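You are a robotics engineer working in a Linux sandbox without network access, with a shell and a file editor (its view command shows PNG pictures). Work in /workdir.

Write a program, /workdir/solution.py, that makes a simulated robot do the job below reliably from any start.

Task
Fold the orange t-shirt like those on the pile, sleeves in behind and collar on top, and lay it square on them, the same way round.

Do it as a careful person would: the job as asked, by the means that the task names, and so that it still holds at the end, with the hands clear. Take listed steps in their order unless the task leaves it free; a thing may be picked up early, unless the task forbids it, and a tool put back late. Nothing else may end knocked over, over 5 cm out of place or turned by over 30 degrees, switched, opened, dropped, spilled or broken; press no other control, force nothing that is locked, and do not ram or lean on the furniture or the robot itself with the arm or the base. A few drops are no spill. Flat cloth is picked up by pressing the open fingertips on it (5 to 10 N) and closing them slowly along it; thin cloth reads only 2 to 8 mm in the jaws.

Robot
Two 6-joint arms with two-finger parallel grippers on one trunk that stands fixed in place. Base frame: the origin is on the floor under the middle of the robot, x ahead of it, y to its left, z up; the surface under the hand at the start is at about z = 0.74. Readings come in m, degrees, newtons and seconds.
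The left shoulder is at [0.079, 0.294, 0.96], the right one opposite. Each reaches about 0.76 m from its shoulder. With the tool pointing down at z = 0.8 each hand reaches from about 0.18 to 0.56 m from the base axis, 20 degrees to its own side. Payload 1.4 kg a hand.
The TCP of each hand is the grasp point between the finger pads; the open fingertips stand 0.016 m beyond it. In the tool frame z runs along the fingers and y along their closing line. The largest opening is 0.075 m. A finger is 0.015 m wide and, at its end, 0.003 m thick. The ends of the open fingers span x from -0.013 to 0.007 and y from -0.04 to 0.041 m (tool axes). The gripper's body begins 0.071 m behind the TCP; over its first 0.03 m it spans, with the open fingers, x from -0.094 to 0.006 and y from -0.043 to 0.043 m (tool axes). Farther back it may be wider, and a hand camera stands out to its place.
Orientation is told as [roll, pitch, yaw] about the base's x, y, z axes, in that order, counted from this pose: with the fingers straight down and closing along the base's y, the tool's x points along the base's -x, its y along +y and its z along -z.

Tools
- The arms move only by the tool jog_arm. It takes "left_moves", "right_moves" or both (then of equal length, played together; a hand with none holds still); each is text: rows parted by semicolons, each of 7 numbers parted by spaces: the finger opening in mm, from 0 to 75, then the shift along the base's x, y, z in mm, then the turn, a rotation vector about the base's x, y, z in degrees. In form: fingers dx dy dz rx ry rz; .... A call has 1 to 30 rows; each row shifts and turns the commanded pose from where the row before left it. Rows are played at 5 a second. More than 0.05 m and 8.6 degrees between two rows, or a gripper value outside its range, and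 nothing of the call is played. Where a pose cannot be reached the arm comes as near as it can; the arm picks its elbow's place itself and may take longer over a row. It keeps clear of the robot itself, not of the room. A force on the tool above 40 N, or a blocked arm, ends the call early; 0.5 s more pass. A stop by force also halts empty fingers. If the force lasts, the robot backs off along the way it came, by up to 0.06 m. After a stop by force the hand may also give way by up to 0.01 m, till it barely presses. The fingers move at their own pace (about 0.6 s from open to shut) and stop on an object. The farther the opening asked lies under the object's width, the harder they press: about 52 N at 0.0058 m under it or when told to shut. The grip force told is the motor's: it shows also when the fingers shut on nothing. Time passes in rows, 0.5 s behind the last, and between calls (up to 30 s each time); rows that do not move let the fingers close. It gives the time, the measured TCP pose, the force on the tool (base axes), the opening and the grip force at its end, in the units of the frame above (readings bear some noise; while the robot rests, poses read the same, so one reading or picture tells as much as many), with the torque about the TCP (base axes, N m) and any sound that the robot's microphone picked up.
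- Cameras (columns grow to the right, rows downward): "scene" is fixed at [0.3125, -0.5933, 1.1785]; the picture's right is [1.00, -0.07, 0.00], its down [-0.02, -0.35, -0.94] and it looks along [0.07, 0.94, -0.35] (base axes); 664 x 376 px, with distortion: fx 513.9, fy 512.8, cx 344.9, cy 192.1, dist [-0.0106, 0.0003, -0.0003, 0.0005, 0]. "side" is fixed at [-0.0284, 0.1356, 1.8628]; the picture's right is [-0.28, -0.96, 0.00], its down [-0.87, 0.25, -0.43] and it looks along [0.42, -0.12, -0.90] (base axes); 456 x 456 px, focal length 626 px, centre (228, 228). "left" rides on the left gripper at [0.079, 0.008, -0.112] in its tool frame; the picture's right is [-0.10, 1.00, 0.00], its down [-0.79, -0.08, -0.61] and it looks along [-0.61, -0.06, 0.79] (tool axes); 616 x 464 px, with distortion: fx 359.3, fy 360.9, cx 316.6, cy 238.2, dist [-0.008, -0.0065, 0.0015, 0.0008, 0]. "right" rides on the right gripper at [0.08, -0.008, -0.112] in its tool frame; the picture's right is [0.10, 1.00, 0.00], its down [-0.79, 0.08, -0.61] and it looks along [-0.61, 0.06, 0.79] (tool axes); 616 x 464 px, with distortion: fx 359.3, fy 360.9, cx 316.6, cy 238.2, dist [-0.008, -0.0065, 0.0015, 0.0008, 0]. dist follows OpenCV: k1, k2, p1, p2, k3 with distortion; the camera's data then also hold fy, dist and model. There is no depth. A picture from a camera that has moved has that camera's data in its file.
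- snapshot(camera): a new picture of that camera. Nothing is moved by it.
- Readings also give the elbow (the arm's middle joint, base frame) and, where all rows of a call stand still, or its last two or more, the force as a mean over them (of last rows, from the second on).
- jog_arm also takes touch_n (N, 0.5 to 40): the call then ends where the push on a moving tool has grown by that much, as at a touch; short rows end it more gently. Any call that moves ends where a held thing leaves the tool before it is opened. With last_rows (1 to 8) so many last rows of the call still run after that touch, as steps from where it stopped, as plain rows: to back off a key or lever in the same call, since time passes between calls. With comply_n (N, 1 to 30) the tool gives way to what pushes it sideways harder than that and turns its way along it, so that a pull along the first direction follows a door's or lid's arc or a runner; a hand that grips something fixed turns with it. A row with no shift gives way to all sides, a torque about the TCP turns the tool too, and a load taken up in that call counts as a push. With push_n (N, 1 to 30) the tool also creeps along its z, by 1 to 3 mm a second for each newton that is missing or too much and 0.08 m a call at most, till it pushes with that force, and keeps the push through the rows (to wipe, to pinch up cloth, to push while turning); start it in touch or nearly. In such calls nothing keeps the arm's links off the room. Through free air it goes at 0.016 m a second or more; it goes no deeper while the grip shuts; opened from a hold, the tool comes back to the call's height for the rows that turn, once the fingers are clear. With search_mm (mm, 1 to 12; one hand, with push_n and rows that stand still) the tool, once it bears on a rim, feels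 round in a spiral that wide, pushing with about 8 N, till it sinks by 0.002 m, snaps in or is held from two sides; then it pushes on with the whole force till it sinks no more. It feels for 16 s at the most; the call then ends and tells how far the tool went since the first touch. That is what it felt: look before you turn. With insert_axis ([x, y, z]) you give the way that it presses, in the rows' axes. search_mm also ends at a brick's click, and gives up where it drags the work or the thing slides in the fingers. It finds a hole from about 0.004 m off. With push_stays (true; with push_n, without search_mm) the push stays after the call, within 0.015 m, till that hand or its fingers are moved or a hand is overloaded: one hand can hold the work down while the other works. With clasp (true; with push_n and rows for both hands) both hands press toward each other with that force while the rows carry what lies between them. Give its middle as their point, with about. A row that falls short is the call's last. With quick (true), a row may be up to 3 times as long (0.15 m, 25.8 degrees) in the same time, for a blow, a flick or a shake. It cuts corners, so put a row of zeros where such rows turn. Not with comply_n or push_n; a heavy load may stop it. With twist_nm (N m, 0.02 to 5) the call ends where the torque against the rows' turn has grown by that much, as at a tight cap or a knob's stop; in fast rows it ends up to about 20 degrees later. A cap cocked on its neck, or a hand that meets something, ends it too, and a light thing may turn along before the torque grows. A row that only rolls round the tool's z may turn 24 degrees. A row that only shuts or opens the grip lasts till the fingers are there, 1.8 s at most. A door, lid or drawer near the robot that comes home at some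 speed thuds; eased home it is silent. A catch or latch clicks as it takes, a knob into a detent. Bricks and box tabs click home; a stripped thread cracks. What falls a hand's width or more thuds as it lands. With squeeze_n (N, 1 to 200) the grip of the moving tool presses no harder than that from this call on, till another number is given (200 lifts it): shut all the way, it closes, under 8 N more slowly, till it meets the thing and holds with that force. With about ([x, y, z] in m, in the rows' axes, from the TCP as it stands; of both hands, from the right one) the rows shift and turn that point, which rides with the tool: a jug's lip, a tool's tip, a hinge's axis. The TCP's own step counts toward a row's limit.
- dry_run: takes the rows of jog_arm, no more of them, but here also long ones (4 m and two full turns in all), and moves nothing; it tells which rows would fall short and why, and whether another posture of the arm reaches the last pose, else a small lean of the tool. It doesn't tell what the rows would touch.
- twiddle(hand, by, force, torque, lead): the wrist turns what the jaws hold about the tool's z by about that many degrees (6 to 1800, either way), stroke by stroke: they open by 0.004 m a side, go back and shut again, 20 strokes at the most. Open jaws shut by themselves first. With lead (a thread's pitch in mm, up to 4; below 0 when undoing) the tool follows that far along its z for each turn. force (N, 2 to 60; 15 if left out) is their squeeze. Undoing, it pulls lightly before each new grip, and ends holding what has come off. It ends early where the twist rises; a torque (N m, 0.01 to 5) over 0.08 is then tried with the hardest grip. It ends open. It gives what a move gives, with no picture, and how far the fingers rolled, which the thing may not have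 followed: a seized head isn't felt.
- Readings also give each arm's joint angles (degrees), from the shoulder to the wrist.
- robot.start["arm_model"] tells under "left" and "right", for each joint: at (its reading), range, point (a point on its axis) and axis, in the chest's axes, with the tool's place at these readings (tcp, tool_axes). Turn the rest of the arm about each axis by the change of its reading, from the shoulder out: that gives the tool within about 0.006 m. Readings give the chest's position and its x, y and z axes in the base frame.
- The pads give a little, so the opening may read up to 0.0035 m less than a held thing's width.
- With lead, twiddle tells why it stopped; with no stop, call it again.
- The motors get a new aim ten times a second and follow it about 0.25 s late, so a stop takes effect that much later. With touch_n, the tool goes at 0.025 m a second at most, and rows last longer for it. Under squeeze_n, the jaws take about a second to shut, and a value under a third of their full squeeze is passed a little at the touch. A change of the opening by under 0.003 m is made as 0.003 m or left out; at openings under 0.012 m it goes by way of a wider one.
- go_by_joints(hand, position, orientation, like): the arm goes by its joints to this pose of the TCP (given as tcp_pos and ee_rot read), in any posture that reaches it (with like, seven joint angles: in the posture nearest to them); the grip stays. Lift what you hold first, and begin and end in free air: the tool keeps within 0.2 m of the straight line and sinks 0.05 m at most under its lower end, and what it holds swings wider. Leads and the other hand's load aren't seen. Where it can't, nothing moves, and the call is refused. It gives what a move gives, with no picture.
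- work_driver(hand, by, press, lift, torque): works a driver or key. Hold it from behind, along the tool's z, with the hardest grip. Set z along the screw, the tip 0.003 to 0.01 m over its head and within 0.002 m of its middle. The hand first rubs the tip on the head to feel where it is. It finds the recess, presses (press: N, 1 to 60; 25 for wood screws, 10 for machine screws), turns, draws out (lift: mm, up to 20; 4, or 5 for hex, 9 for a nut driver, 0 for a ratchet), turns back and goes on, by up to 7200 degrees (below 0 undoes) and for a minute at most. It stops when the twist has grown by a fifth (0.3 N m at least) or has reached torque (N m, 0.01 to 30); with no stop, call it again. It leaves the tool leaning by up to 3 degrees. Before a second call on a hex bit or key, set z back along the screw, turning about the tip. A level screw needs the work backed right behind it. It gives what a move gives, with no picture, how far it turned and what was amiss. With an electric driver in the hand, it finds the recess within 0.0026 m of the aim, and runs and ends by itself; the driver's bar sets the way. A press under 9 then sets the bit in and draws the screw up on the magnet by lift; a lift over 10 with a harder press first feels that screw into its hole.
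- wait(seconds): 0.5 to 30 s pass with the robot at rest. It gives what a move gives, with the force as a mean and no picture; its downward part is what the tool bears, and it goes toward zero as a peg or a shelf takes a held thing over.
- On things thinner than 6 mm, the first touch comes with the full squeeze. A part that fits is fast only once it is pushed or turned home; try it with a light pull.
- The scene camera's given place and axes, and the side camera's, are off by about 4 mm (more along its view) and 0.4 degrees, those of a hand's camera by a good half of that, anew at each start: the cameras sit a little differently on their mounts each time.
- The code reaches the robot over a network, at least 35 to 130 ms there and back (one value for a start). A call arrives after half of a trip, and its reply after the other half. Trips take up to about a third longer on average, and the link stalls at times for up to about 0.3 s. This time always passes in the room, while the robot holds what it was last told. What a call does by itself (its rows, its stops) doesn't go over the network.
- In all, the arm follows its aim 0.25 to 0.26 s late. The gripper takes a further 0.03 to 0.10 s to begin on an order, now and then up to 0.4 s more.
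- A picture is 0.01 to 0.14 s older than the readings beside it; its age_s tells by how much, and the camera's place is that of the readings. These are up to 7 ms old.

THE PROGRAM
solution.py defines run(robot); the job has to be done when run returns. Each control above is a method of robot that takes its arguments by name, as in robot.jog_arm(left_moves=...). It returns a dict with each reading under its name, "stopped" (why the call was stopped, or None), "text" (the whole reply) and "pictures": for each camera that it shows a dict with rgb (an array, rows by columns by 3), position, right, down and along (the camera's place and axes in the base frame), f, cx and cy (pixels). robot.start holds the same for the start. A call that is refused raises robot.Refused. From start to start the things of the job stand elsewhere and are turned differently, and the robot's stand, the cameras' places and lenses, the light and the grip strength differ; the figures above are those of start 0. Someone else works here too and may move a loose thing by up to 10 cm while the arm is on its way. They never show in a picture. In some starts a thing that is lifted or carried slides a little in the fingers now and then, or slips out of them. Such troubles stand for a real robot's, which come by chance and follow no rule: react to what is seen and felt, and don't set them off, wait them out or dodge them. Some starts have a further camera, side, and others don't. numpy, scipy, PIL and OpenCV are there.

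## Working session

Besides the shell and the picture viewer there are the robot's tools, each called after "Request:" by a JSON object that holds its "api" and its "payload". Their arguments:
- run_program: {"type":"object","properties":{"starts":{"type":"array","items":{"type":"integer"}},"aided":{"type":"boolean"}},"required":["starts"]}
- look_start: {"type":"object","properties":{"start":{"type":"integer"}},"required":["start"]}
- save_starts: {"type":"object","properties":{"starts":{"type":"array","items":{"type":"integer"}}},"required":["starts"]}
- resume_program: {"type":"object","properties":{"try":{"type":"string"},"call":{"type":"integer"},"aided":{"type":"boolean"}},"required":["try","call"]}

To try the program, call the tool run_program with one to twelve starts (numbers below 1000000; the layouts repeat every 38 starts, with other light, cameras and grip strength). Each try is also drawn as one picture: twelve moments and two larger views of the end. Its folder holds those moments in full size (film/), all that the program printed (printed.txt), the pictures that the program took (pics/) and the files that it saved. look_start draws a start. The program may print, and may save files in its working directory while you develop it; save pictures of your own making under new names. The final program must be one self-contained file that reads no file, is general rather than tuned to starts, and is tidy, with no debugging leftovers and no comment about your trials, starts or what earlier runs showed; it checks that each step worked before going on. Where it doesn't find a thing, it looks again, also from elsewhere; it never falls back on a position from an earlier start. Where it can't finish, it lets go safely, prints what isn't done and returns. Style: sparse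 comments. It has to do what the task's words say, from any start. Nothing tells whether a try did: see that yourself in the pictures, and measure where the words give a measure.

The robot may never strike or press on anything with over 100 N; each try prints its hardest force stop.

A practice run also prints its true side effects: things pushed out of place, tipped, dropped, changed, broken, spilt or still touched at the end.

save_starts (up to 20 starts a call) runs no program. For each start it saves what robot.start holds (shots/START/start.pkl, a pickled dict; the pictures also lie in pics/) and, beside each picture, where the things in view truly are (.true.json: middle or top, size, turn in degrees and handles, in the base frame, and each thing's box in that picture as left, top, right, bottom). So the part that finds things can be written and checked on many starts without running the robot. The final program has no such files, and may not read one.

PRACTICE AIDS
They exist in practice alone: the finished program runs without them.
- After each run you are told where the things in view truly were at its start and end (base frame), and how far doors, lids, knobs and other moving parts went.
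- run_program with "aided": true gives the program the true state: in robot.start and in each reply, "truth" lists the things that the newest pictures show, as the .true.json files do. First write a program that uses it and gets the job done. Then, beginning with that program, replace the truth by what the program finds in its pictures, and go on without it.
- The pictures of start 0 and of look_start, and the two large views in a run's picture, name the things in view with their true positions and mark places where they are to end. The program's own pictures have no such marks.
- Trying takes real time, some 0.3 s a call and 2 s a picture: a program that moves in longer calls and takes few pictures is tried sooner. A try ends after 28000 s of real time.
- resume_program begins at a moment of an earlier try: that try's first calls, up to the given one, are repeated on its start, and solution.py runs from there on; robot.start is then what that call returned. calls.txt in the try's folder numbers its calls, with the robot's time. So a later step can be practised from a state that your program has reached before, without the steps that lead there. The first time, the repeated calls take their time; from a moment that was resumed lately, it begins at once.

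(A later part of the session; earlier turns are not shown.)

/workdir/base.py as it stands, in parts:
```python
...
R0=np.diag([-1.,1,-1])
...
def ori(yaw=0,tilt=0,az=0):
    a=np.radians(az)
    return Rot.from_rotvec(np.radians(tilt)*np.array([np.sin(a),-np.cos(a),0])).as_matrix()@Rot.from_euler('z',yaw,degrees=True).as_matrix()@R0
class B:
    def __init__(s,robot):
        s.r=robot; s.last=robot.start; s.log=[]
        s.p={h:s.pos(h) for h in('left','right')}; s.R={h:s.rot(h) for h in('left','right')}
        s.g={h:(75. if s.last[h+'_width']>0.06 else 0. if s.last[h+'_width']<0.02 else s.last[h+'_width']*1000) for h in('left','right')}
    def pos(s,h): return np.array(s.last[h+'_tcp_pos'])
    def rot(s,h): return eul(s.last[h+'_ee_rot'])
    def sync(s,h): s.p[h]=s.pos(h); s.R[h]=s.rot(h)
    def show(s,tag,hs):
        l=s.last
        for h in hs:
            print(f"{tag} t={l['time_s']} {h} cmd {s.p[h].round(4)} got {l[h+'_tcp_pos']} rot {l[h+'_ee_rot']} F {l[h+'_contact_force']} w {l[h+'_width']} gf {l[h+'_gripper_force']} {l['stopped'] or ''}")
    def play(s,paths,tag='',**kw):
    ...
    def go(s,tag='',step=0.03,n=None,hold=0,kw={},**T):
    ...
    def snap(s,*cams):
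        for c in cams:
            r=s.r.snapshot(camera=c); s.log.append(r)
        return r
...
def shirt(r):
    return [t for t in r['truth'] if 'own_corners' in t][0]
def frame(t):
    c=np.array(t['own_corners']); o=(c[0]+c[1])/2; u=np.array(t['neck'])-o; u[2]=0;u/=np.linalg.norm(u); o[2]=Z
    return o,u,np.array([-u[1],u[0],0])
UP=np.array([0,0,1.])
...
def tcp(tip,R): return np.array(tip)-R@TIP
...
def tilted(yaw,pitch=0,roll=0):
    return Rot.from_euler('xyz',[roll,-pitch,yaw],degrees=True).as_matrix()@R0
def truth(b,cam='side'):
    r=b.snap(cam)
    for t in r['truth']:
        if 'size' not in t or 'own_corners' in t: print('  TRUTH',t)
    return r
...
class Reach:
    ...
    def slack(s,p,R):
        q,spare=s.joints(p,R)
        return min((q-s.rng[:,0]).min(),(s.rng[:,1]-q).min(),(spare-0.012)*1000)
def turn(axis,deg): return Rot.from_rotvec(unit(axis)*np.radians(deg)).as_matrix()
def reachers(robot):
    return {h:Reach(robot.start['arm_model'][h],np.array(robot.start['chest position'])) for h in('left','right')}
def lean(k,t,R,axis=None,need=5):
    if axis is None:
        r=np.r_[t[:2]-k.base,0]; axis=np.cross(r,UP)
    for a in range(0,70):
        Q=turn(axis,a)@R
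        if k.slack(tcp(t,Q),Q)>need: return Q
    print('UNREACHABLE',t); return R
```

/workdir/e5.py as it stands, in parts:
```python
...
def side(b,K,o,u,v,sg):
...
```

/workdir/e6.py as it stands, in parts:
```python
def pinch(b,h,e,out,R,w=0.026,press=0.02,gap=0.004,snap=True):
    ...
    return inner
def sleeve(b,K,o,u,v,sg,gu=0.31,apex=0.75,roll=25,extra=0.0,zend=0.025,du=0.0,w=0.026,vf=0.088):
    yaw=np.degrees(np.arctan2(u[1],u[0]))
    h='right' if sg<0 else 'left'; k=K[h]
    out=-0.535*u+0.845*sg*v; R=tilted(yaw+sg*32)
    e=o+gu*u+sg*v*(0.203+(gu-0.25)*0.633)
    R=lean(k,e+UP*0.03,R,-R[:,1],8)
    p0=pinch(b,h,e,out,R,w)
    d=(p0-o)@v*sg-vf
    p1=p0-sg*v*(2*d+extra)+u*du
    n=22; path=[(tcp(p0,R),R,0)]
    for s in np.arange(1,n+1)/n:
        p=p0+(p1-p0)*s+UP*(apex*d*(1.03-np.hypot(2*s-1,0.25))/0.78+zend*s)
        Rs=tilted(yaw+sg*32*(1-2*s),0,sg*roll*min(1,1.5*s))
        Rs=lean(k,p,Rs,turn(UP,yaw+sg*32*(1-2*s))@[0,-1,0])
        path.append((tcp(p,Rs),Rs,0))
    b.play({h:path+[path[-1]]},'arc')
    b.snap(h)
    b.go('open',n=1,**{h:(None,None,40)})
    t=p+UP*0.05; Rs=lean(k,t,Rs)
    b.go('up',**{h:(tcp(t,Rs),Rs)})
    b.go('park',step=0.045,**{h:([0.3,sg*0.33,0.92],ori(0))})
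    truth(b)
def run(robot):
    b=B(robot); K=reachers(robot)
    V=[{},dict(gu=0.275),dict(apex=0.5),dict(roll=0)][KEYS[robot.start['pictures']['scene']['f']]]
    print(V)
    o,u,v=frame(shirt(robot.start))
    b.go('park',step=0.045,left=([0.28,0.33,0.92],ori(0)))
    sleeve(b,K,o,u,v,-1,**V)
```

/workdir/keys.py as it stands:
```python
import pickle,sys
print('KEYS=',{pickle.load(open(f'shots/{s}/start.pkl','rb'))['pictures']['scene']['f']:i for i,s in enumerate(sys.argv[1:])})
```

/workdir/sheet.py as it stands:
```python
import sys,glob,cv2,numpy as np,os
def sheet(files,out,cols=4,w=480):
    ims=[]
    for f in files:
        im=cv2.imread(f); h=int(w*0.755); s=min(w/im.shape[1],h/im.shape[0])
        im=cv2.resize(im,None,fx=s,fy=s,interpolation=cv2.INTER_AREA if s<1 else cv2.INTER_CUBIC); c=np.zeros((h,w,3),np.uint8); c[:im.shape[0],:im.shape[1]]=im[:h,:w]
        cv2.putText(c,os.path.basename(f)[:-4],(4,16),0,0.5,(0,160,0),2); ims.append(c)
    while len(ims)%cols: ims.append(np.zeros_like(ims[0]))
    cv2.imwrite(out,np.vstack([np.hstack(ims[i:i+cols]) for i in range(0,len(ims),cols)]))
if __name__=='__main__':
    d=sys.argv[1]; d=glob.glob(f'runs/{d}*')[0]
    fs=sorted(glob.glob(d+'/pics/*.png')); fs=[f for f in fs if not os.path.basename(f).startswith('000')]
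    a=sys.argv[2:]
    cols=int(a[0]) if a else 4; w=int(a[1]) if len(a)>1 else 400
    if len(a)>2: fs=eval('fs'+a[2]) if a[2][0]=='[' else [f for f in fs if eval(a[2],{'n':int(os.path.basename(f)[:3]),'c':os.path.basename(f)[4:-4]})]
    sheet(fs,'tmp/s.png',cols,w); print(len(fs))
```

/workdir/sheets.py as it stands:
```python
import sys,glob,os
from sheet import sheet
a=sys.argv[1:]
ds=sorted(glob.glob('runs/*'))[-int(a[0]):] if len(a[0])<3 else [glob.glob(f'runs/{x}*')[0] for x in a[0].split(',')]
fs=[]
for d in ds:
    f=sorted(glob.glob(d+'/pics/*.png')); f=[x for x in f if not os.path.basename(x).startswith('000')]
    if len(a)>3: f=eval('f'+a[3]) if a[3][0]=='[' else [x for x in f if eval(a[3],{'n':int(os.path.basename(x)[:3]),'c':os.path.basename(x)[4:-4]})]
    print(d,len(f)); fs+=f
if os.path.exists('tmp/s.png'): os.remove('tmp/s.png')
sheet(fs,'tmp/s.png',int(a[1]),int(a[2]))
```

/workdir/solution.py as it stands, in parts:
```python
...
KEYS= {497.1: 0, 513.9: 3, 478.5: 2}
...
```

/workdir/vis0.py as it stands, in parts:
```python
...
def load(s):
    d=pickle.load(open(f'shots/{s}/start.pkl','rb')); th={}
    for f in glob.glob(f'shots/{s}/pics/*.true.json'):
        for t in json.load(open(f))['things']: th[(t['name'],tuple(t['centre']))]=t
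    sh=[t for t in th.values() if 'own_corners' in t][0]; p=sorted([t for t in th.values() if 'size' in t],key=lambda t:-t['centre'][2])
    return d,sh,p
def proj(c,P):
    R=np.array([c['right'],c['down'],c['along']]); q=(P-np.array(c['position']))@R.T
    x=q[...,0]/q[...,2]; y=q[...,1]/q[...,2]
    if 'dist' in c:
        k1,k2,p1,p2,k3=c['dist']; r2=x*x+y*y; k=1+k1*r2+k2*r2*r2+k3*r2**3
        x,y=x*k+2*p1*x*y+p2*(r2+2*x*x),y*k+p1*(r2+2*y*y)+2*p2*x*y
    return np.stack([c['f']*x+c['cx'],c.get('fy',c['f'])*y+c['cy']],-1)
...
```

Request:
{"api": "run_program", "payload": {"starts": [12,50,88,126], "aided": true}}

```text
start 12: the program ran to its end; ended at 19 s after 11 calls; force stops 0; side effects: none; picture: runs/012_start12/film.png
truly, at the start (base frame, m): orange t-shirt middle [0.483, -0.022, 0.742], its own corners (two of the hem, then the upper outer ends) [[0.258, -0.197, 0.742], [0.245, 0.135, 0.742], [0.588, 0.235, 0.743], [0.606, -0.269, 0.741]], the middle of its top edge [0.686, -0.014, 0.742], 100% lying open; folded orange t-shirt middle [0.491, -0.496, 0.771], turned -88.0 degrees; folded orange t-shirt middle [0.501, -0.49, 0.75], turned -90.0 degrees
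truly, at the end (base frame, m): orange t-shirt middle [0.482, 0.004, 0.745], its own corners (two of the hem, then the upper outer ends) [[0.258, -0.113, 0.747], [0.249, 0.133, 0.742], [0.592, 0.228, 0.742], [0.59, 0.002, 0.77]], the middle of its top edge [0.684, -0.023, 0.742], 79% lying open; folded orange t-shirt middle [0.491, -0.496, 0.771], turned -88.0 degrees; folded orange t-shirt middle [0.501, -0.49, 0.75], turned -90.0 degrees
{}
park t=1.6 left cmd [0.28 0.33 0.92] got [0.2796, 0.3261, 0.9203] rot [-0.3, 1.3, 2.6] F [4.3, 1.5, 0.8] w 0.075 gf 0.0 
above t=4.3 right cmd [ 0.5702 -0.249   0.7752] got [0.5712, -0.2448, 0.7837] rot [0.9, -10.5, -28.9] F [-9.2, -1.4, 0.1] w 0.0264 gf 0.0 
down t=5.9 right cmd [ 0.5693 -0.2522  0.7352] got [0.5728, -0.2454, 0.7587] rot [1.0, -10.6, -29.1] F [0.0, 1.0, 6.7] w 0.0264 gf 0.1 
close t=7.7 right cmd [ 0.5759 -0.2409  0.7352] got [0.5799, -0.2416, 0.7589] rot [1.3, -11.0, -29.4] F [-5.2, -1.7, 5.6] w 0.0008 gf 47.4 
arc t=13.2 right cmd [0.562  0.024  0.7754] got [0.5596, 0.0156, 0.7801] rot [-25.6, -31.9, 33.3] F [-7.5, -7.4, 1.3] w 0.0003 gf 45.8 
open t=14.3 right cmd [0.562  0.024  0.7754] got [0.5623, 0.0181, 0.7817] rot [-25.4, -32.8, 33.3] F [-4.6, -4.4, 1.1] w 0.0404 gf 0.1 
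up t=15.5 right cmd [0.5617 0.0238 0.8251] got [0.5653, 0.0202, 0.8114] rot [-25.2, -34.5, 33.3] F [2.5, 1.9, -1.3] w 0.0404 gf 0.0 
park t=18.3 right cmd [ 0.3  -0.33  0.92] got [0.3125, -0.3324, 0.9183] rot [-1.4, -1.7, -1.2] F [3.1, -0.7, 0.3] w 0.0404 gf 0.0 
  TRUTH {'name': 'orange t-shirt', 'centre': [0.482, 0.004, 0.745], 'corners': [[0.249, 0.133, 0.742], [0.256, -0.132, 0.753], [0.687, -0.095, 0.742], [0.592, 0.228, 0.742]], 'top_z': 0.77, 'own_corners': [[0.258, -0.113, 0.747], [0.249, 0.133, 0.742], [0.592, 0.228, 0.742], [0.59, 0.002, 0.77]], 'lies_open': 0.79, 'neck': [0.684, -0.023, 0.742]}

start 50: the program ran to its end; ended at 18 s after 11 calls; force stops 0; side effects: none; picture: runs/012_start50/film.png
truly, at the start (base frame, m): orange t-shirt middle [0.483, -0.022, 0.742], its own corners (two of the hem, then the upper outer ends) [[0.258, -0.197, 0.742], [0.245, 0.135, 0.742], [0.588, 0.235, 0.743], [0.606, -0.269, 0.741]], the middle of its top edge [0.686, -0.014, 0.742], 100% lying open; folded orange t-shirt middle [0.491, -0.496, 0.771], turned -88.0 degrees; folded orange t-shirt middle [0.501, -0.49, 0.75], turned -90.0 degrees
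truly, at the end (base frame, m): orange t-shirt middle [0.482, 0.003, 0.745], its own corners (two of the hem, then the upper outer ends) [[0.258, -0.118, 0.747], [0.249, 0.133, 0.742], [0.591, 0.229, 0.742], [0.601, -0.012, 0.765]], the middle of its top edge [0.684, -0.022, 0.742], 80% lying open; folded orange t-shirt middle [0.491, -0.496, 0.771], turned -88.0 degrees; folded orange t-shirt middle [0.501, -0.49, 0.75], turned -90.0 degrees
{'roll': 0}
park t=1.8 left cmd [0.28 0.33 0.92] got [0.2794, 0.3268, 0.9195] rot [0.8, 1.3, 2.6] F [4.1, 0.2, 1.5] w 0.075 gf 0.0 
above t=4.4 right cmd [ 0.5702 -0.249   0.7752] got [0.5725, -0.2409, 0.7807] rot [0.9, -10.1, -29.1] F [-1.1, -0.6, 0.1] w 0.0264 gf 0.1 
down t=6.0 right cmd [ 0.5685 -0.2549  0.7352] got [0.5734, -0.2469, 0.7588] rot [1.3, -10.7, -29.8] F [3.7, 1.8, 6.7] w 0.0264 gf 0.2 
close t=7.6 right cmd [ 0.575  -0.2437  0.7352] got [0.5806, -0.2434, 0.759] rot [1.3, -10.9, -29.5] F [-7.6, -0.3, 5.6] w 0.0015 gf 50.6 
arc t=13.1 right cmd [0.5661 0.0199 0.7773] got [0.5643, 0.0083, 0.7813] rot [-0.4, -28.4, 33.0] F [-8.3, -6.0, 0.6] w 0.0012 gf 50.9 
open t=14.3 right cmd [0.5661 0.0199 0.7773] got [0.5673, 0.0117, 0.7833] rot [-0.2, -29.6, 33.4] F [-2.8, -2.5, 0.2] w 0.0402 gf 0.1 
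up t=15.5 right cmd [0.5658 0.0197 0.8269] got [0.57, 0.0167, 0.8187] rot [-0.3, -32.0, 33.7] F [8.1, 4.3, -0.2] w 0.0402 gf 0.1 
park t=18.1 right cmd [ 0.3  -0.33  0.92] got [0.3112, -0.3276, 0.92] rot [0.2, -1.7, -1.0] F [3.0, -0.2, 1.6] w 0.0402 gf 0.0 
  TRUTH {'name': 'orange t-shirt', 'centre': [0.482, 0.003, 0.745], 'corners': [[0.249, 0.133, 0.742], [0.257, -0.135, 0.752], [0.683, -0.101, 0.748], [0.591, 0.229, 0.742]], 'top_z': 0.777, 'own_corners': [[0.258, -0.118, 0.747], [0.249, 0.133, 0.742], [0.591, 0.229, 0.742], [0.601, -0.012, 0.765]], 'lies_open': 0.8, 'neck': [0.684, -0.022, 0.742]}

start 88: the program ran to its end; ended at 19 s after 11 calls; force stops 0; side effects: none; picture: runs/012_start88/film.png
truly, at the start (base frame, m): orange t-shirt middle [0.483, -0.022, 0.742], its own corners (two of the hem, then the upper outer ends) [[0.258, -0.197, 0.742], [0.245, 0.135, 0.742], [0.588, 0.235, 0.743], [0.606, -0.269, 0.741]], the middle of its top edge [0.686, -0.014, 0.742], 100% lying open; folded orange t-shirt middle [0.491, -0.496, 0.771], turned -88.0 degrees; folded orange t-shirt middle [0.501, -0.49, 0.75], turned -90.0 degrees
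truly, at the end (base frame, m): orange t-shirt middle [0.484, 0.005, 0.745], its own corners (two of the hem, then the upper outer ends) [[0.268, -0.108, 0.747], [0.251, 0.129, 0.742], [0.592, 0.225, 0.742], [0.555, -0.015, 0.77]], the middle of its top edge [0.684, -0.025, 0.742], 76% lying open; folded orange t-shirt middle [0.491, -0.496, 0.771], turned -88.0 degrees; folded orange t-shirt middle [0.501, -0.49, 0.75], turned -90.0 degrees
{'apex': 0.5}
park t=2.0 left cmd [0.28 0.33 0.92] got [0.2793, 0.327, 0.9246] rot [0.8, 0.2, 2.7] F [0.6, 0.3, 1.5] w 0.075 gf 0.0 
above t=4.7 right cmd [ 0.5702 -0.249   0.7752] got [0.5704, -0.245, 0.7843] rot [1.2, -10.5, -28.9] F [-9.2, 0.1, 0.3] w 0.026 gf 0.0 
down t=6.3 right cmd [ 0.5699 -0.2521  0.7352] got [0.5705, -0.2455, 0.7585] rot [0.9, -10.1, -29.0] F [-2.6, 0.7, 5.6] w 0.026 gf 0.1 
close t=8.1 right cmd [ 0.5764 -0.2408  0.7352] got [0.5809, -0.2413, 0.7588] rot [1.3, -10.8, -29.6] F [-10.8, -1.6, 5.5] w 0.0014 gf 51.4 
arc t=13.7 right cmd [0.5596 0.0239 0.7755] got [0.5625, 0.0203, 0.7905] rot [-25.6, -34.0, 33.0] F [-2.3, -2.4, 1.7] w 0.0014 gf 50.9 
open t=15.0 right cmd [0.5596 0.0239 0.7755] got [0.5625, 0.0211, 0.789] rot [-25.5, -33.9, 33.5] F [-1.1, -0.5, 1.3] w 0.0406 gf 0.0 
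up t=16.1 right cmd [0.5594 0.0238 0.8253] got [0.5571, 0.0169, 0.7976] rot [-25.7, -32.0, 33.7] F [-0.7, -1.5, -2.9] w 0.0406 gf 0.1 
park t=18.7 right cmd [ 0.3  -0.33  0.92] got [0.3139, -0.3299, 0.9169] rot [-1.6, -1.8, -1.6] F [3.8, -0.5, 0.9] w 0.0406 gf 0.0 
  TRUTH {'name': 'orange t-shirt', 'centre': [0.484, 0.005, 0.745], 'corners': [[0.251, 0.129, 0.742], [0.26, -0.12, 0.747], [0.687, -0.096, 0.742], [0.592, 0.225, 0.742]], 'top_z': 0.772, 'own_corners': [[0.268, -0.108, 0.747], [0.251, 0.129, 0.742], [0.592, 0.225, 0.742], [0.555, -0.015, 0.77]], 'lies_open': 0.76, 'neck': [0.684, -0.025, 0.742]}

start 126: the program ran to its end; ended at 19 s after 11 calls; force stops 0; side effects: none; picture: runs/012_start126/film.png
truly, at the start (base frame, m): orange t-shirt middle [0.483, -0.022, 0.742], its own corners (two of the hem, then the upper outer ends) [[0.258, -0.197, 0.742], [0.245, 0.135, 0.742], [0.588, 0.235, 0.743], [0.606, -0.269, 0.741]], the middle of its top edge [0.686, -0.014, 0.742], 100% lying open; folded orange t-shirt middle [0.491, -0.496, 0.771], turned -88.0 degrees; folded orange t-shirt middle [0.501, -0.49, 0.75], turned -90.0 degrees
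truly, at the end (base frame, m): orange t-shirt middle [0.482, 0.004, 0.745], its own corners (two of the hem, then the upper outer ends) [[0.259, -0.115, 0.747], [0.249, 0.133, 0.742], [0.591, 0.228, 0.742], [0.584, 0.022, 0.766]], the middle of its top edge [0.684, -0.022, 0.742], 80% lying open; folded orange t-shirt middle [0.491, -0.496, 0.771], turned -88.0 degrees; folded orange t-shirt middle [0.501, -0.49, 0.75], turned -90.0 degrees
{'roll': 0}
park t=2.0 left cmd [0.28 0.33 0.92] got [0.2811, 0.3254, 0.925] rot [-0.1, 0.1, 2.7] F [1.6, 1.1, 2.3] w 0.0749 gf 0.1 
above t=4.8 right cmd [ 0.5702 -0.249   0.7752] got [0.5711, -0.244, 0.7816] rot [1.1, -10.2, -28.9] F [-10.5, 0.2, -0.2] w 0.0259 gf 0.1 
down t=6.4 right cmd [ 0.5694 -0.2528  0.7352] got [0.5732, -0.2458, 0.7586] rot [1.2, -10.3, -29.2] F [0.0, 0.9, 6.7] w 0.0259 gf 0.2 
close t=8.2 right cmd [ 0.576  -0.2415  0.7352] got [0.5806, -0.242, 0.7587] rot [1.5, -10.8, -29.7] F [-10.8, -1.7, 5.5] w 0.0014 gf 38.3 
arc t=13.7 right cmd [0.566  0.0187 0.7773] got [0.5629, 0.0095, 0.7818] rot [-0.4, -28.6, 33.2] F [-9.8, -6.0, 0.7] w 0.001 gf 34.7 
open t=14.8 right cmd [0.566  0.0187 0.7773] got [0.5648, 0.011, 0.7832] rot [-0.5, -29.3, 33.4] F [-9.3, -5.4, 1.5] w 0.0399 gf 0.0 
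up t=15.8 right cmd [0.5656 0.0185 0.8269] got [0.5696, 0.0145, 0.8118] rot [-0.3, -31.6, 33.4] F [7.7, 5.0, 0.1] w 0.0399 gf 0.2 
park t=18.4 right cmd [ 0.3  -0.33  0.92] got [0.3105, -0.326, 0.9178] rot [0.4, -1.5, -0.8] F [4.0, -1.1, 0.4] w 0.0399 gf 0.0 
  TRUTH {'name': 'orange t-shirt', 'centre': [0.482, 0.004, 0.745], 'corners': [[0.249, 0.133, 0.742], [0.257, -0.132, 0.753], [0.686, -0.094, 0.743], [0.591, 0.228, 0.742]], 'top_z': 0.776, 'own_corners': [[0.259, -0.115, 0.747], [0.249, 0.133, 0.742], [0.591, 0.228, 0.742], [0.584, 0.022, 0.766]], 'lies_open': 0.8, 'neck': [0.684, -0.022, 0.742]}
```

```bash
cd /workdir; python3 sheets.py 4 6 330
```

```text
runs/012_start12 3
runs/012_start126 3
runs/012_start50 3
runs/012_start88 3
```

View /workdir/tmp/s.png

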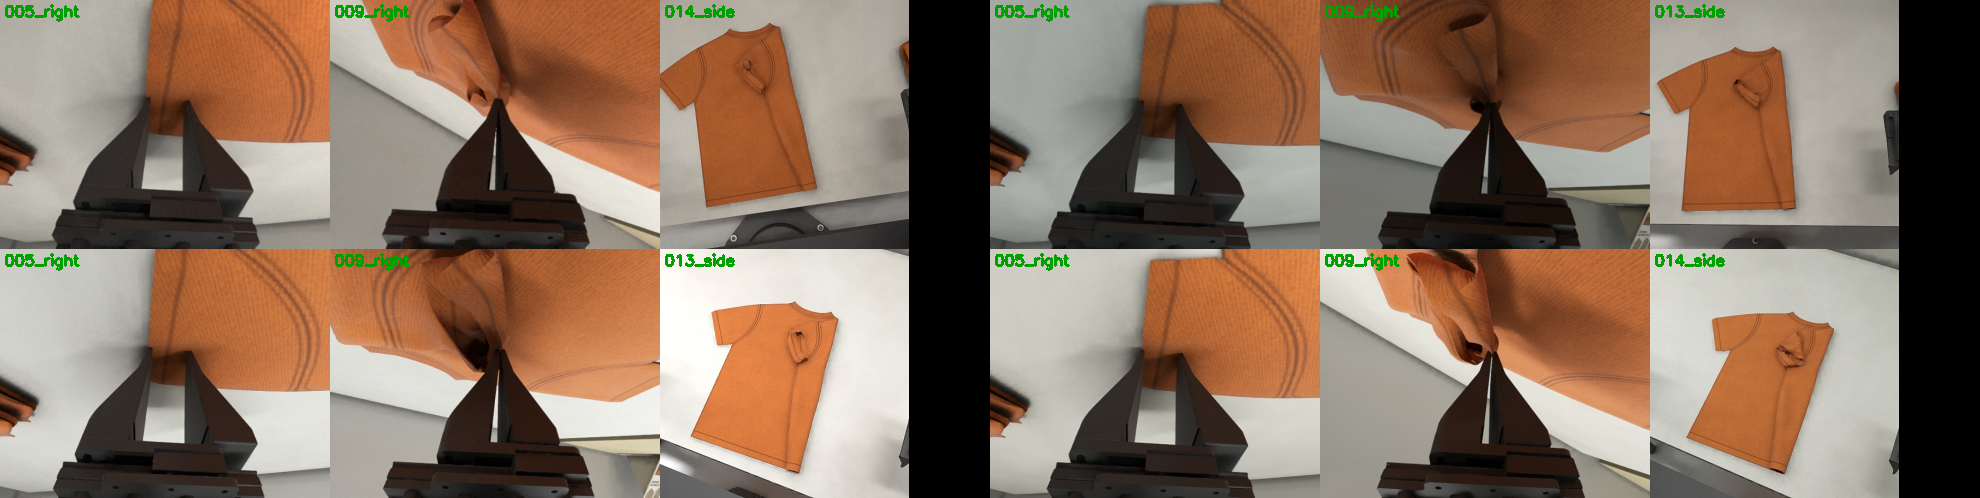

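```bash
cd /workdir; cat > top.py <<'E'
import sys,glob,os,json,cv2,numpy as np
from vis0 import proj
def rect(f,x=(0.75,0.15),y=(0.3,-0.3),res=0.0012,z=0.75,grid=True):
    c=json.load(open(f[:-4]+'.json')); im=cv2.imread(f)
    X,Y=np.meshgrid(np.arange(x[0],x[1],-res),np.arange(y[0],y[1],-res),indexing='ij')
    px=proj(c,np.stack([X,Y,X*0+z],-1)).astype(np.float32); o=cv2.remap(im,px[...,0],px[...,1],cv2.INTER_CUBIC)
    if grid:
        for a in np.arange(-1,1,0.05):
            for bb in np.arange(-1,1,0.05): cv2.circle(o,(int((y[0]-bb)/res),int((x[0]-a)/res)),1,(255,80,0) if abs(bb)>1e-6 else (0,200,0),-1)
    cv2.putText(o,f.split('/')[1][4:]+' '+os.path.basename(f)[:-4],(4,14),0,0.45,(0,120,0),1); return o
def runs(a): return sorted(glob.glob('runs/*'),key=lambda d:(d[5:8],int(d.split('start')[1].split('_')[0])))[-int(a):] if len(a)<3 else sum([sorted(glob.glob(f'runs/{x}*'),key=lambda d:int(d.split('start')[1].split('_')[0])) for x in a.split(',')],[])
if __name__=='__main__':
    a=sys.argv[1:]; kw=eval('dict('+(a[3] if len(a)>3 else '')+')'); ims=[]
    for d in runs(a[0]):
        f=[x for x in sorted(glob.glob(d+'/pics/*side.png')) if not os.path.basename(x).startswith('000')]
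        ims+=[rect(x,**kw) for x in eval('f'+a[2])]
    cols=int(a[1])
    while len(ims)%cols: ims.append(ims[0]*0)
    cv2.imwrite('tmp/s.png',np.vstack([np.hstack(ims[i:i+cols]) for i in range(0,len(ims),cols)]))
E
python3 top.py 4 4 '[-1:]' 'y=(0.2,-0.2),x=(0.73,0.22),res=0.0009'
python3 - <<'E'
s=open('/workdir/base.py').read()
s=s.replace("            print(f\"{tag} t=","            log(f\"{tag} t=").replace("print('  TRUTH',t)","log('  TRUTH',t)")
s=s.replace("class B:","def log(*a):\n    with open('log.txt','a') as f: print(*a,file=f)\nclass B:")
open('/workdir/base.py','w').write(s)
E
sed -i "s/\['pictures'\]\['scene'\]\['f'\]/['pictures']['side']['position'][0]/; s/{pickle/{float(pickle/; s/\[0\]:i/[0]):i/" keys.py; python3 keys.py 12 50 88 126 164 202
```

```text
KEYS= {0.239: 0, 0.1372: 1, 0.1092: 2, 0.148: 3, 0.2843: 4, 0.191: 5}
```

View /workdir/tmp/s.png

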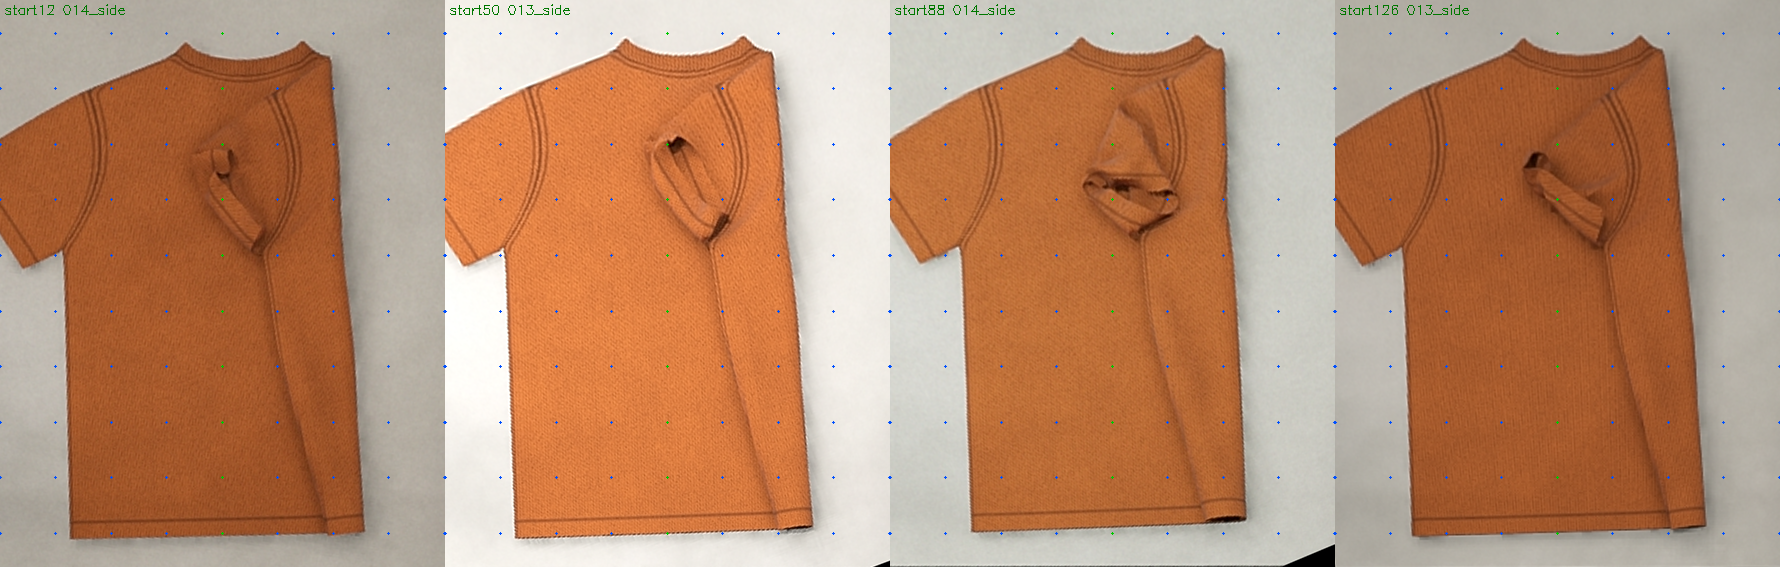

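```bash
cd /workdir; python3 - <<'E'
s=open('e6.py').read()
s=s.replace("vf=0.088):","vf=0.088,sw=0.04,zs=0.014,gap=0.005,op=28):").replace("p0=pinch(b,h,e,out,R,w)","p0=pinch(b,h,e,out,R,w,gap=gap)")
s=s.replace("""    b.go('open',n=1,**{h:(None,None,40)})
""","""    b.go('open',n=1,**{h:(None,None,op)})
    ax=turn(UP,yaw-sg*32)@[0,-1,0]
    if sw:
        p=p+(-0.535*u-0.845*sg*v)*sw; p[2]=Z+zs; Rs=lean(k,p,tilted(yaw-sg*32,0,sg*roll),ax)
        b.go('sweep',step=0.01,**{h:(tcp(p,Rs),Rs)})
        b.snap(h)
""")
s=s[:s.index('def run')]+'''def run(robot):
    b=B(robot); K=reachers(robot)
    V=dict(du=0.02,extra=-0.025,w=0.036,roll=20)
    V.update([{},dict(gu=0.28),dict(w=0.046,extra=-0.015),dict(sw=0),dict(gu=0.28,du=0.035,roll=0),dict(gu=0.295,gap=0.012,w=0.044)][KEYS[robot.start['pictures']['side']['position'][0]]])
    log(V)
    o,u,v=frame(shirt(robot.start))
    b.go('park',step=0.045,left=([0.28,0.33,0.92],ori(0)))
    sleeve(b,K,o,u,v,-1,**V)
'''
open('e7.py','w').write(s)
E
(cat base.py; python3 keys.py 12 50 88 126 164 202; cat e7.py) > solution.py
```

```text
(no output)
```

Request:
{"api": "run_program", "payload": {"starts": [12,50,88,126,164,202], "aided": true}}

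```text
start 12: the program ran to its end; ended at 20 s after 13 calls; force stops 0; side effects: none; picture: runs/013_start12/film.png
truly, at the start (base frame, m): orange t-shirt middle [0.483, -0.022, 0.742], its own corners (two of the hem, then the upper outer ends) [[0.258, -0.197, 0.742], [0.245, 0.135, 0.742], [0.588, 0.235, 0.743], [0.606, -0.269, 0.741]], the middle of its top edge [0.686, -0.014, 0.742], 100% lying open; folded orange t-shirt middle [0.491, -0.496, 0.771], turned -88.0 degrees; folded orange t-shirt middle [0.501, -0.49, 0.75], turned -90.0 degrees
truly, at the end (base frame, m): orange t-shirt middle [0.489, 0.001, 0.745], its own corners (two of the hem, then the upper outer ends) [[0.316, -0.178, 0.742], [0.249, 0.128, 0.742], [0.592, 0.227, 0.742], [0.631, -0.003, 0.763]], the middle of its top edge [0.685, -0.022, 0.742], 80% lying open; folded orange t-shirt middle [0.491, -0.496, 0.771], turned -88.0 degrees; folded orange t-shirt middle [0.501, -0.49, 0.75], turned -90.0 degrees

start 50: the program ran to its end; ended at 20 s after 13 calls; force stops 0; side effects: none; picture: runs/013_start50/film.png
truly, at the start (base frame, m): orange t-shirt middle [0.483, -0.022, 0.742], its own corners (two of the hem, then the upper outer ends) [[0.258, -0.197, 0.742], [0.245, 0.135, 0.742], [0.588, 0.235, 0.743], [0.606, -0.269, 0.741]], the middle of its top edge [0.686, -0.014, 0.742], 100% lying open; folded orange t-shirt middle [0.491, -0.496, 0.771], turned -88.0 degrees; folded orange t-shirt middle [0.501, -0.49, 0.75], turned -90.0 degrees
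truly, at the end (base frame, m): orange t-shirt middle [0.487, 0.006, 0.745], its own corners (two of the hem, then the upper outer ends) [[0.278, -0.082, 0.748], [0.25, 0.129, 0.742], [0.59, 0.227, 0.742], [0.613, 0.029, 0.764]], the middle of its top edge [0.685, -0.022, 0.742], 75% lying open; folded orange t-shirt middle [0.491, -0.496, 0.771], turned -88.0 degrees; folded orange t-shirt middle [0.501, -0.49, 0.75], turned -90.0 degrees

start 88: the program ran to its end; ended at 21 s after 13 calls; force stops 0; side effects: none; picture: runs/013_start88/film.png
truly, at the start (base frame, m): orange t-shirt middle [0.483, -0.022, 0.742], its own corners (two of the hem, then the upper outer ends) [[0.258, -0.197, 0.742], [0.245, 0.135, 0.742], [0.588, 0.235, 0.743], [0.606, -0.269, 0.741]], the middle of its top edge [0.686, -0.014, 0.742], 100% lying open; folded orange t-shirt middle [0.491, -0.496, 0.771], turned -88.0 degrees; folded orange t-shirt middle [0.501, -0.49, 0.75], turned -90.0 degrees
truly, at the end (base frame, m): orange t-shirt middle [0.492, 0.006, 0.746], its own corners (two of the hem, then the upper outer ends) [[0.281, -0.075, 0.746], [0.251, 0.121, 0.742], [0.589, 0.227, 0.742], [0.64, -0.009, 0.762]], the middle of its top edge [0.69, -0.019, 0.742], 74% lying open; folded orange t-shirt middle [0.491, -0.496, 0.771], turned -88.0 degrees; folded orange t-shirt middle [0.501, -0.49, 0.75], turned -90.0 degrees

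start 126: the program ran to its end; ended at 19 s after 11 calls; force stops 0; side effects: none; picture: runs/013_start126/film.png
truly, at the start (base frame, m): orange t-shirt middle [0.483, -0.022, 0.742], its own corners (two of the hem, then the upper outer ends) [[0.258, -0.197, 0.742], [0.245, 0.135, 0.742], [0.588, 0.235, 0.743], [0.606, -0.269, 0.741]], the middle of its top edge [0.686, -0.014, 0.742], 100% lying open; folded orange t-shirt middle [0.491, -0.496, 0.771], turned -88.0 degrees; folded orange t-shirt middle [0.501, -0.49, 0.75], turned -90.0 degrees
truly, at the end (base frame, m): orange t-shirt middle [0.486, 0.004, 0.745], its own corners (two of the hem, then the upper outer ends) [[0.27, -0.094, 0.746], [0.25, 0.13, 0.742], [0.591, 0.228, 0.742], [0.613, 0.031, 0.756]], the middle of its top edge [0.685, -0.021, 0.742], 78% lying open; folded orange t-shirt middle [0.491, -0.496, 0.771], turned -88.0 degrees; folded orange t-shirt middle [0.501, -0.49, 0.75], turned -90.0 degrees

start 164: the program ran to its end; ended at 20 s after 13 calls; force stops 0; side effects: none; picture: runs/013_start164/film.png
truly, at the start (base frame, m): orange t-shirt middle [0.483, -0.022, 0.742], its own corners (two of the hem, then the upper outer ends) [[0.258, -0.197, 0.742], [0.245, 0.135, 0.742], [0.588, 0.235, 0.743], [0.606, -0.269, 0.741]], the middle of its top edge [0.686, -0.014, 0.742], 100% lying open; folded orange t-shirt middle [0.491, -0.496, 0.771], turned -88.0 degrees; folded orange t-shirt middle [0.501, -0.49, 0.75], turned -90.0 degrees
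truly, at the end (base frame, m): orange t-shirt middle [0.493, 0.001, 0.746], its own corners (two of the hem, then the upper outer ends) [[0.334, -0.181, 0.742], [0.25, 0.126, 0.742], [0.591, 0.225, 0.742], [0.639, -0.046, 0.761]], the middle of its top edge [0.685, -0.025, 0.742], 79% lying open; folded orange t-shirt middle [0.491, -0.496, 0.771], turned -88.0 degrees; folded orange t-shirt middle [0.501, -0.49, 0.75], turned -90.0 degrees

start 202: the program ran to its end; ended at 20 s after 13 calls; force stops 0; side effects: none; picture: runs/013_start202/film.png
truly, at the start (base frame, m): orange t-shirt middle [0.483, -0.022, 0.742], its own corners (two of the hem, then the upper outer ends) [[0.258, -0.197, 0.742], [0.245, 0.135, 0.742], [0.588, 0.235, 0.743], [0.606, -0.269, 0.741]], the middle of its top edge [0.686, -0.014, 0.742], 100% lying open; folded orange t-shirt middle [0.491, -0.496, 0.771], turned -88.0 degrees; folded orange t-shirt middle [0.501, -0.49, 0.75], turned -90.0 degrees
truly, at the end (base frame, m): orange t-shirt middle [0.488, 0.005, 0.745], its own corners (two of the hem, then the upper outer ends) [[0.28, -0.091, 0.761], [0.25, 0.126, 0.742], [0.589, 0.228, 0.742], [0.618, 0.033, 0.756]], the middle of its top edge [0.686, -0.021, 0.742], 76% lying open; folded orange t-shirt middle [0.491, -0.496, 0.771], turned -88.0 degrees; folded orange t-shirt middle [0.501, -0.49, 0.75], turned -90.0 degrees
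```

```bash
cd /workdir; python3 top.py 6 6 '[-1:]' 'y=(0.16,-0.16),x=(0.73,0.22),res=0.001'; ls runs/$(ls runs | tail -1); grep -h '^close\|^sweep' runs/013*/log.txt | cut -c1-200
```

```text
calls.txt
film
film.png
log.txt
pics
printed.txt
solution.py
close t=7.7 right cmd [ 0.5805 -0.2329  0.7352] got [0.5864, -0.2369, 0.7588] rot [1.2, -11.2, -29.7] F [-8.3, -2.5, 5.6] w 0.0029 gf 51.1 
sweep t=16.0 right cmd [0.5659 0.0242 0.765 ] got [0.5673, 0.0232, 0.7764] rot [-19.4, -32.8, 34.8] F [-4.5, -4.0, 1.6] w 0.0278 gf 0.1 
close t=8.2 right cmd [ 0.5811 -0.234   0.7352] got [0.5877, -0.2373, 0.7589] rot [1.4, -11.1, -29.8] F [-7.9, -1.9, 5.4] w 0.0032 gf 45.1 
close t=7.8 right cmd [ 0.5519 -0.2176  0.7359] got [0.5539, -0.2207, 0.7589] rot [1.0, -2.4, -29.5] F [-9.6, -2.4, 5.4] w 0.0031 gf 51.0 
sweep t=16.0 right cmd [0.5552 0.0013 0.7671] got [0.5583, 0.001, 0.7807] rot [0.4, -26.9, 34.7] F [-3.2, -1.7, 2.0] w 0.0279 gf 0.0 
close t=8.0 right cmd [ 0.5659 -0.2247  0.7356] got [0.5744, -0.2259, 0.7587] rot [1.8, -7.4, -29.7] F [-10.3, -2.0, 4.3] w 0.0053 gf 5.5 
sweep t=16.1 right cmd [0.5514 0.0148 0.7659] got [0.5531, 0.0146, 0.7731] rot [-19.1, -28.6, 34.4] F [-7.9, -5.7, 0.9] w 0.0283 gf 0.0 
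close t=8.1 right cmd [ 0.55   -0.2196  0.7359] got [0.5546, -0.22, 0.7588] rot [1.7, -2.4, -29.8] F [-9.3, -1.1, 5.7] w 0.0033 gf 48.5 
sweep t=16.3 right cmd [0.5369 0.0065 0.7665] got [0.5389, 0.007, 0.778] rot [-19.2, -25.1, 34.7] F [-4.9, -4.8, 1.1] w 0.0282 gf 0.1 
close t=8.6 right cmd [ 0.586  -0.2236  0.7352] got [0.5967, -0.2276, 0.7589] rot [1.7, -12.0, -30.1] F [-8.1, -2.0, 4.8] w 0.0035 gf 51.4 
sweep t=17.0 right cmd [0.5688 0.0266 0.765 ] got [0.5722, 0.0266, 0.7738] rot [-19.4, -33.8, 34.7] F [-8.2, -7.1, 0.5] w 0.0284 gf 0.1 
```

View /workdir/tmp/s.png

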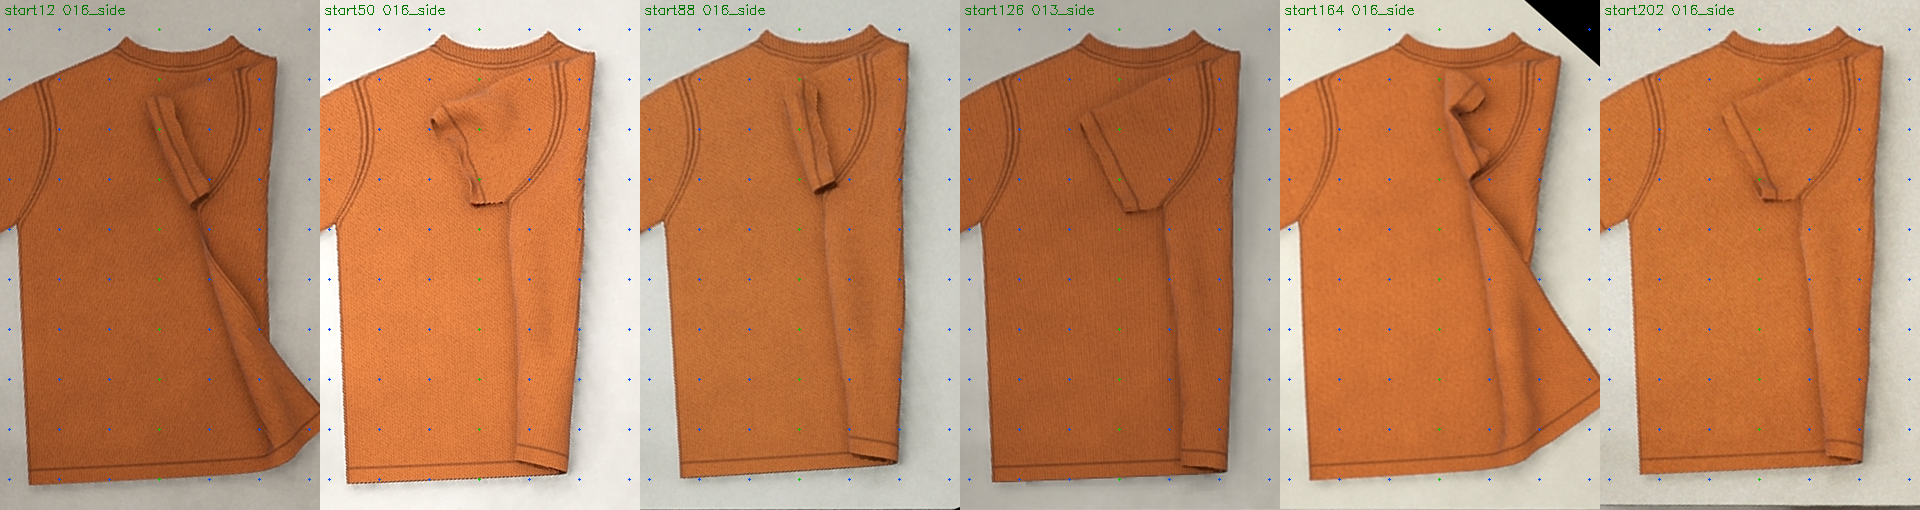

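```bash
cd /workdir; cat > t2.py <<'E'
from base import *
d=pickle.load(open('shots/0/start.pkl','rb'))
k=Reach(d['arm_model']['right'],np.array(d['chest position']))
for p in ([0.53,0.02,0.76],[0.56,0.02,0.76],[0.53,0.1,0.76]):
  p=np.array(p)
  for roll in(0,20,40,50,60):
    o=[]
    for pitch in range(0,70,2):
        R=turn(UP,32)@turn([1,0,0],-roll)@turn([0,-1,0],pitch)@R0
        if k.slack(tcp(p,R),R)>4: o=[pitch,R[:,2].round(2),'cam z',(tcp(p,R)+R@[0.08,0,-0.112])[2].round(3)];break
    o2=[]
    for pitch in range(0,70,2):
        R=turn(UP,32)@turn([0,-1,0],pitch)@turn([1,0,0],-roll)@R0
        if k.slack(tcp(p,R),R)>4: o2=[pitch,R[:,2].round(2),'cam z',(tcp(p,R)+R@[0.08,0,-0.112])[2].round(3)];break
    print(p,roll,o,o2)
E
python3 t2.py
```

```text
[0.53 0.02 0.76] 0 [22, array([ 0.32,  0.2 , -0.93]), 'cam z', np.float64(0.848)] [22, array([ 0.32,  0.2 , -0.93]), 'cam z', np.float64(0.848)]
[0.53 0.02 0.76] 20 [24, array([ 0.51, -0.05, -0.86]), 'cam z', np.float64(0.838)] [24, array([ 0.51, -0.09, -0.86]), 'cam z', np.float64(0.836)]
[0.53 0.02 0.76] 40 [26, array([ 0.68, -0.26, -0.69]), 'cam z', np.float64(0.82)] [34, array([ 0.7 , -0.32, -0.64]), 'cam z', np.float64(0.795)]
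[0.53 0.02 0.76] 50 [28, array([ 0.76, -0.32, -0.57]), 'cam z', np.float64(0.808)] [42, array([ 0.77, -0.42, -0.48]), 'cam z', np.float64(0.766)]
[0.53 0.02 0.76] 60 [30, array([ 0.82, -0.37, -0.43]), 'cam z', np.float64(0.795)] [58, array([ 0.82, -0.51, -0.26]), 'cam z', np.float64(0.724)]
[0.56 0.02 0.76] 0 [28, array([ 0.4 ,  0.25, -0.88]), 'cam z', np.float64(0.834)] [28, array([ 0.4 ,  0.25, -0.88]), 'cam z', np.float64(0.834)]
[0.56 0.02 0.76] 20 [28, array([ 0.56, -0.01, -0.83]), 'cam z', np.float64(0.83)] [30, array([ 0.58, -0.04, -0.81]), 'cam z', np.float64(0.823)]
[0.56 0.02 0.76] 40 [30, array([ 0.72, -0.21, -0.66]), 'cam z', np.float64(0.813)] [38, array([ 0.74, -0.3 , -0.6 ]), 'cam z', np.float64(0.786)]
[0.56 0.02 0.76] 50 [32, array([ 0.79, -0.27, -0.55]), 'cam z', np.float64(0.802)] [48, array([ 0.81, -0.4 , -0.43]), 'cam z', np.float64(0.753)]
[0.56 0.02 0.76] 60 [32, array([ 0.84, -0.34, -0.42]), 'cam z', np.float64(0.792)] [62, array([ 0.83, -0.5 , -0.23]), 'cam z', np.float64(0.717)]
[0.53 0.1  0.76] 0 [32, array([ 0.45,  0.28, -0.85]), 'cam z', np.float64(0.825)] [32, array([ 0.45,  0.28, -0.85]), 'cam z', np.float64(0.825)]
[0.53 0.1  0.76] 20 [36, array([ 0.65,  0.08, -0.76]), 'cam z', np.float64(0.811)] [38, array([ 0.67,  0.02, -0.74]), 'cam z', np.float64(0.804)]
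[0.53 0.1  0.76] 40 [40, array([ 0.81, -0.08, -0.59]), 'cam z', np.float64(0.794)] [54, array([ 0.87, -0.22, -0.45]), 'cam z', np.float64(0.75)]
[0.53 0.1  0.76] 50 [42, array([ 0.87, -0.13, -0.48]), 'cam z', np.float64(0.785)] [68, array([ 0.91, -0.33, -0.24]), 'cam z', np.float64(0.714)]
[0.53 0.1  0.76] 60 [44, array([ 0.92, -0.16, -0.36]), 'cam z', np.float64(0.777)] []
```

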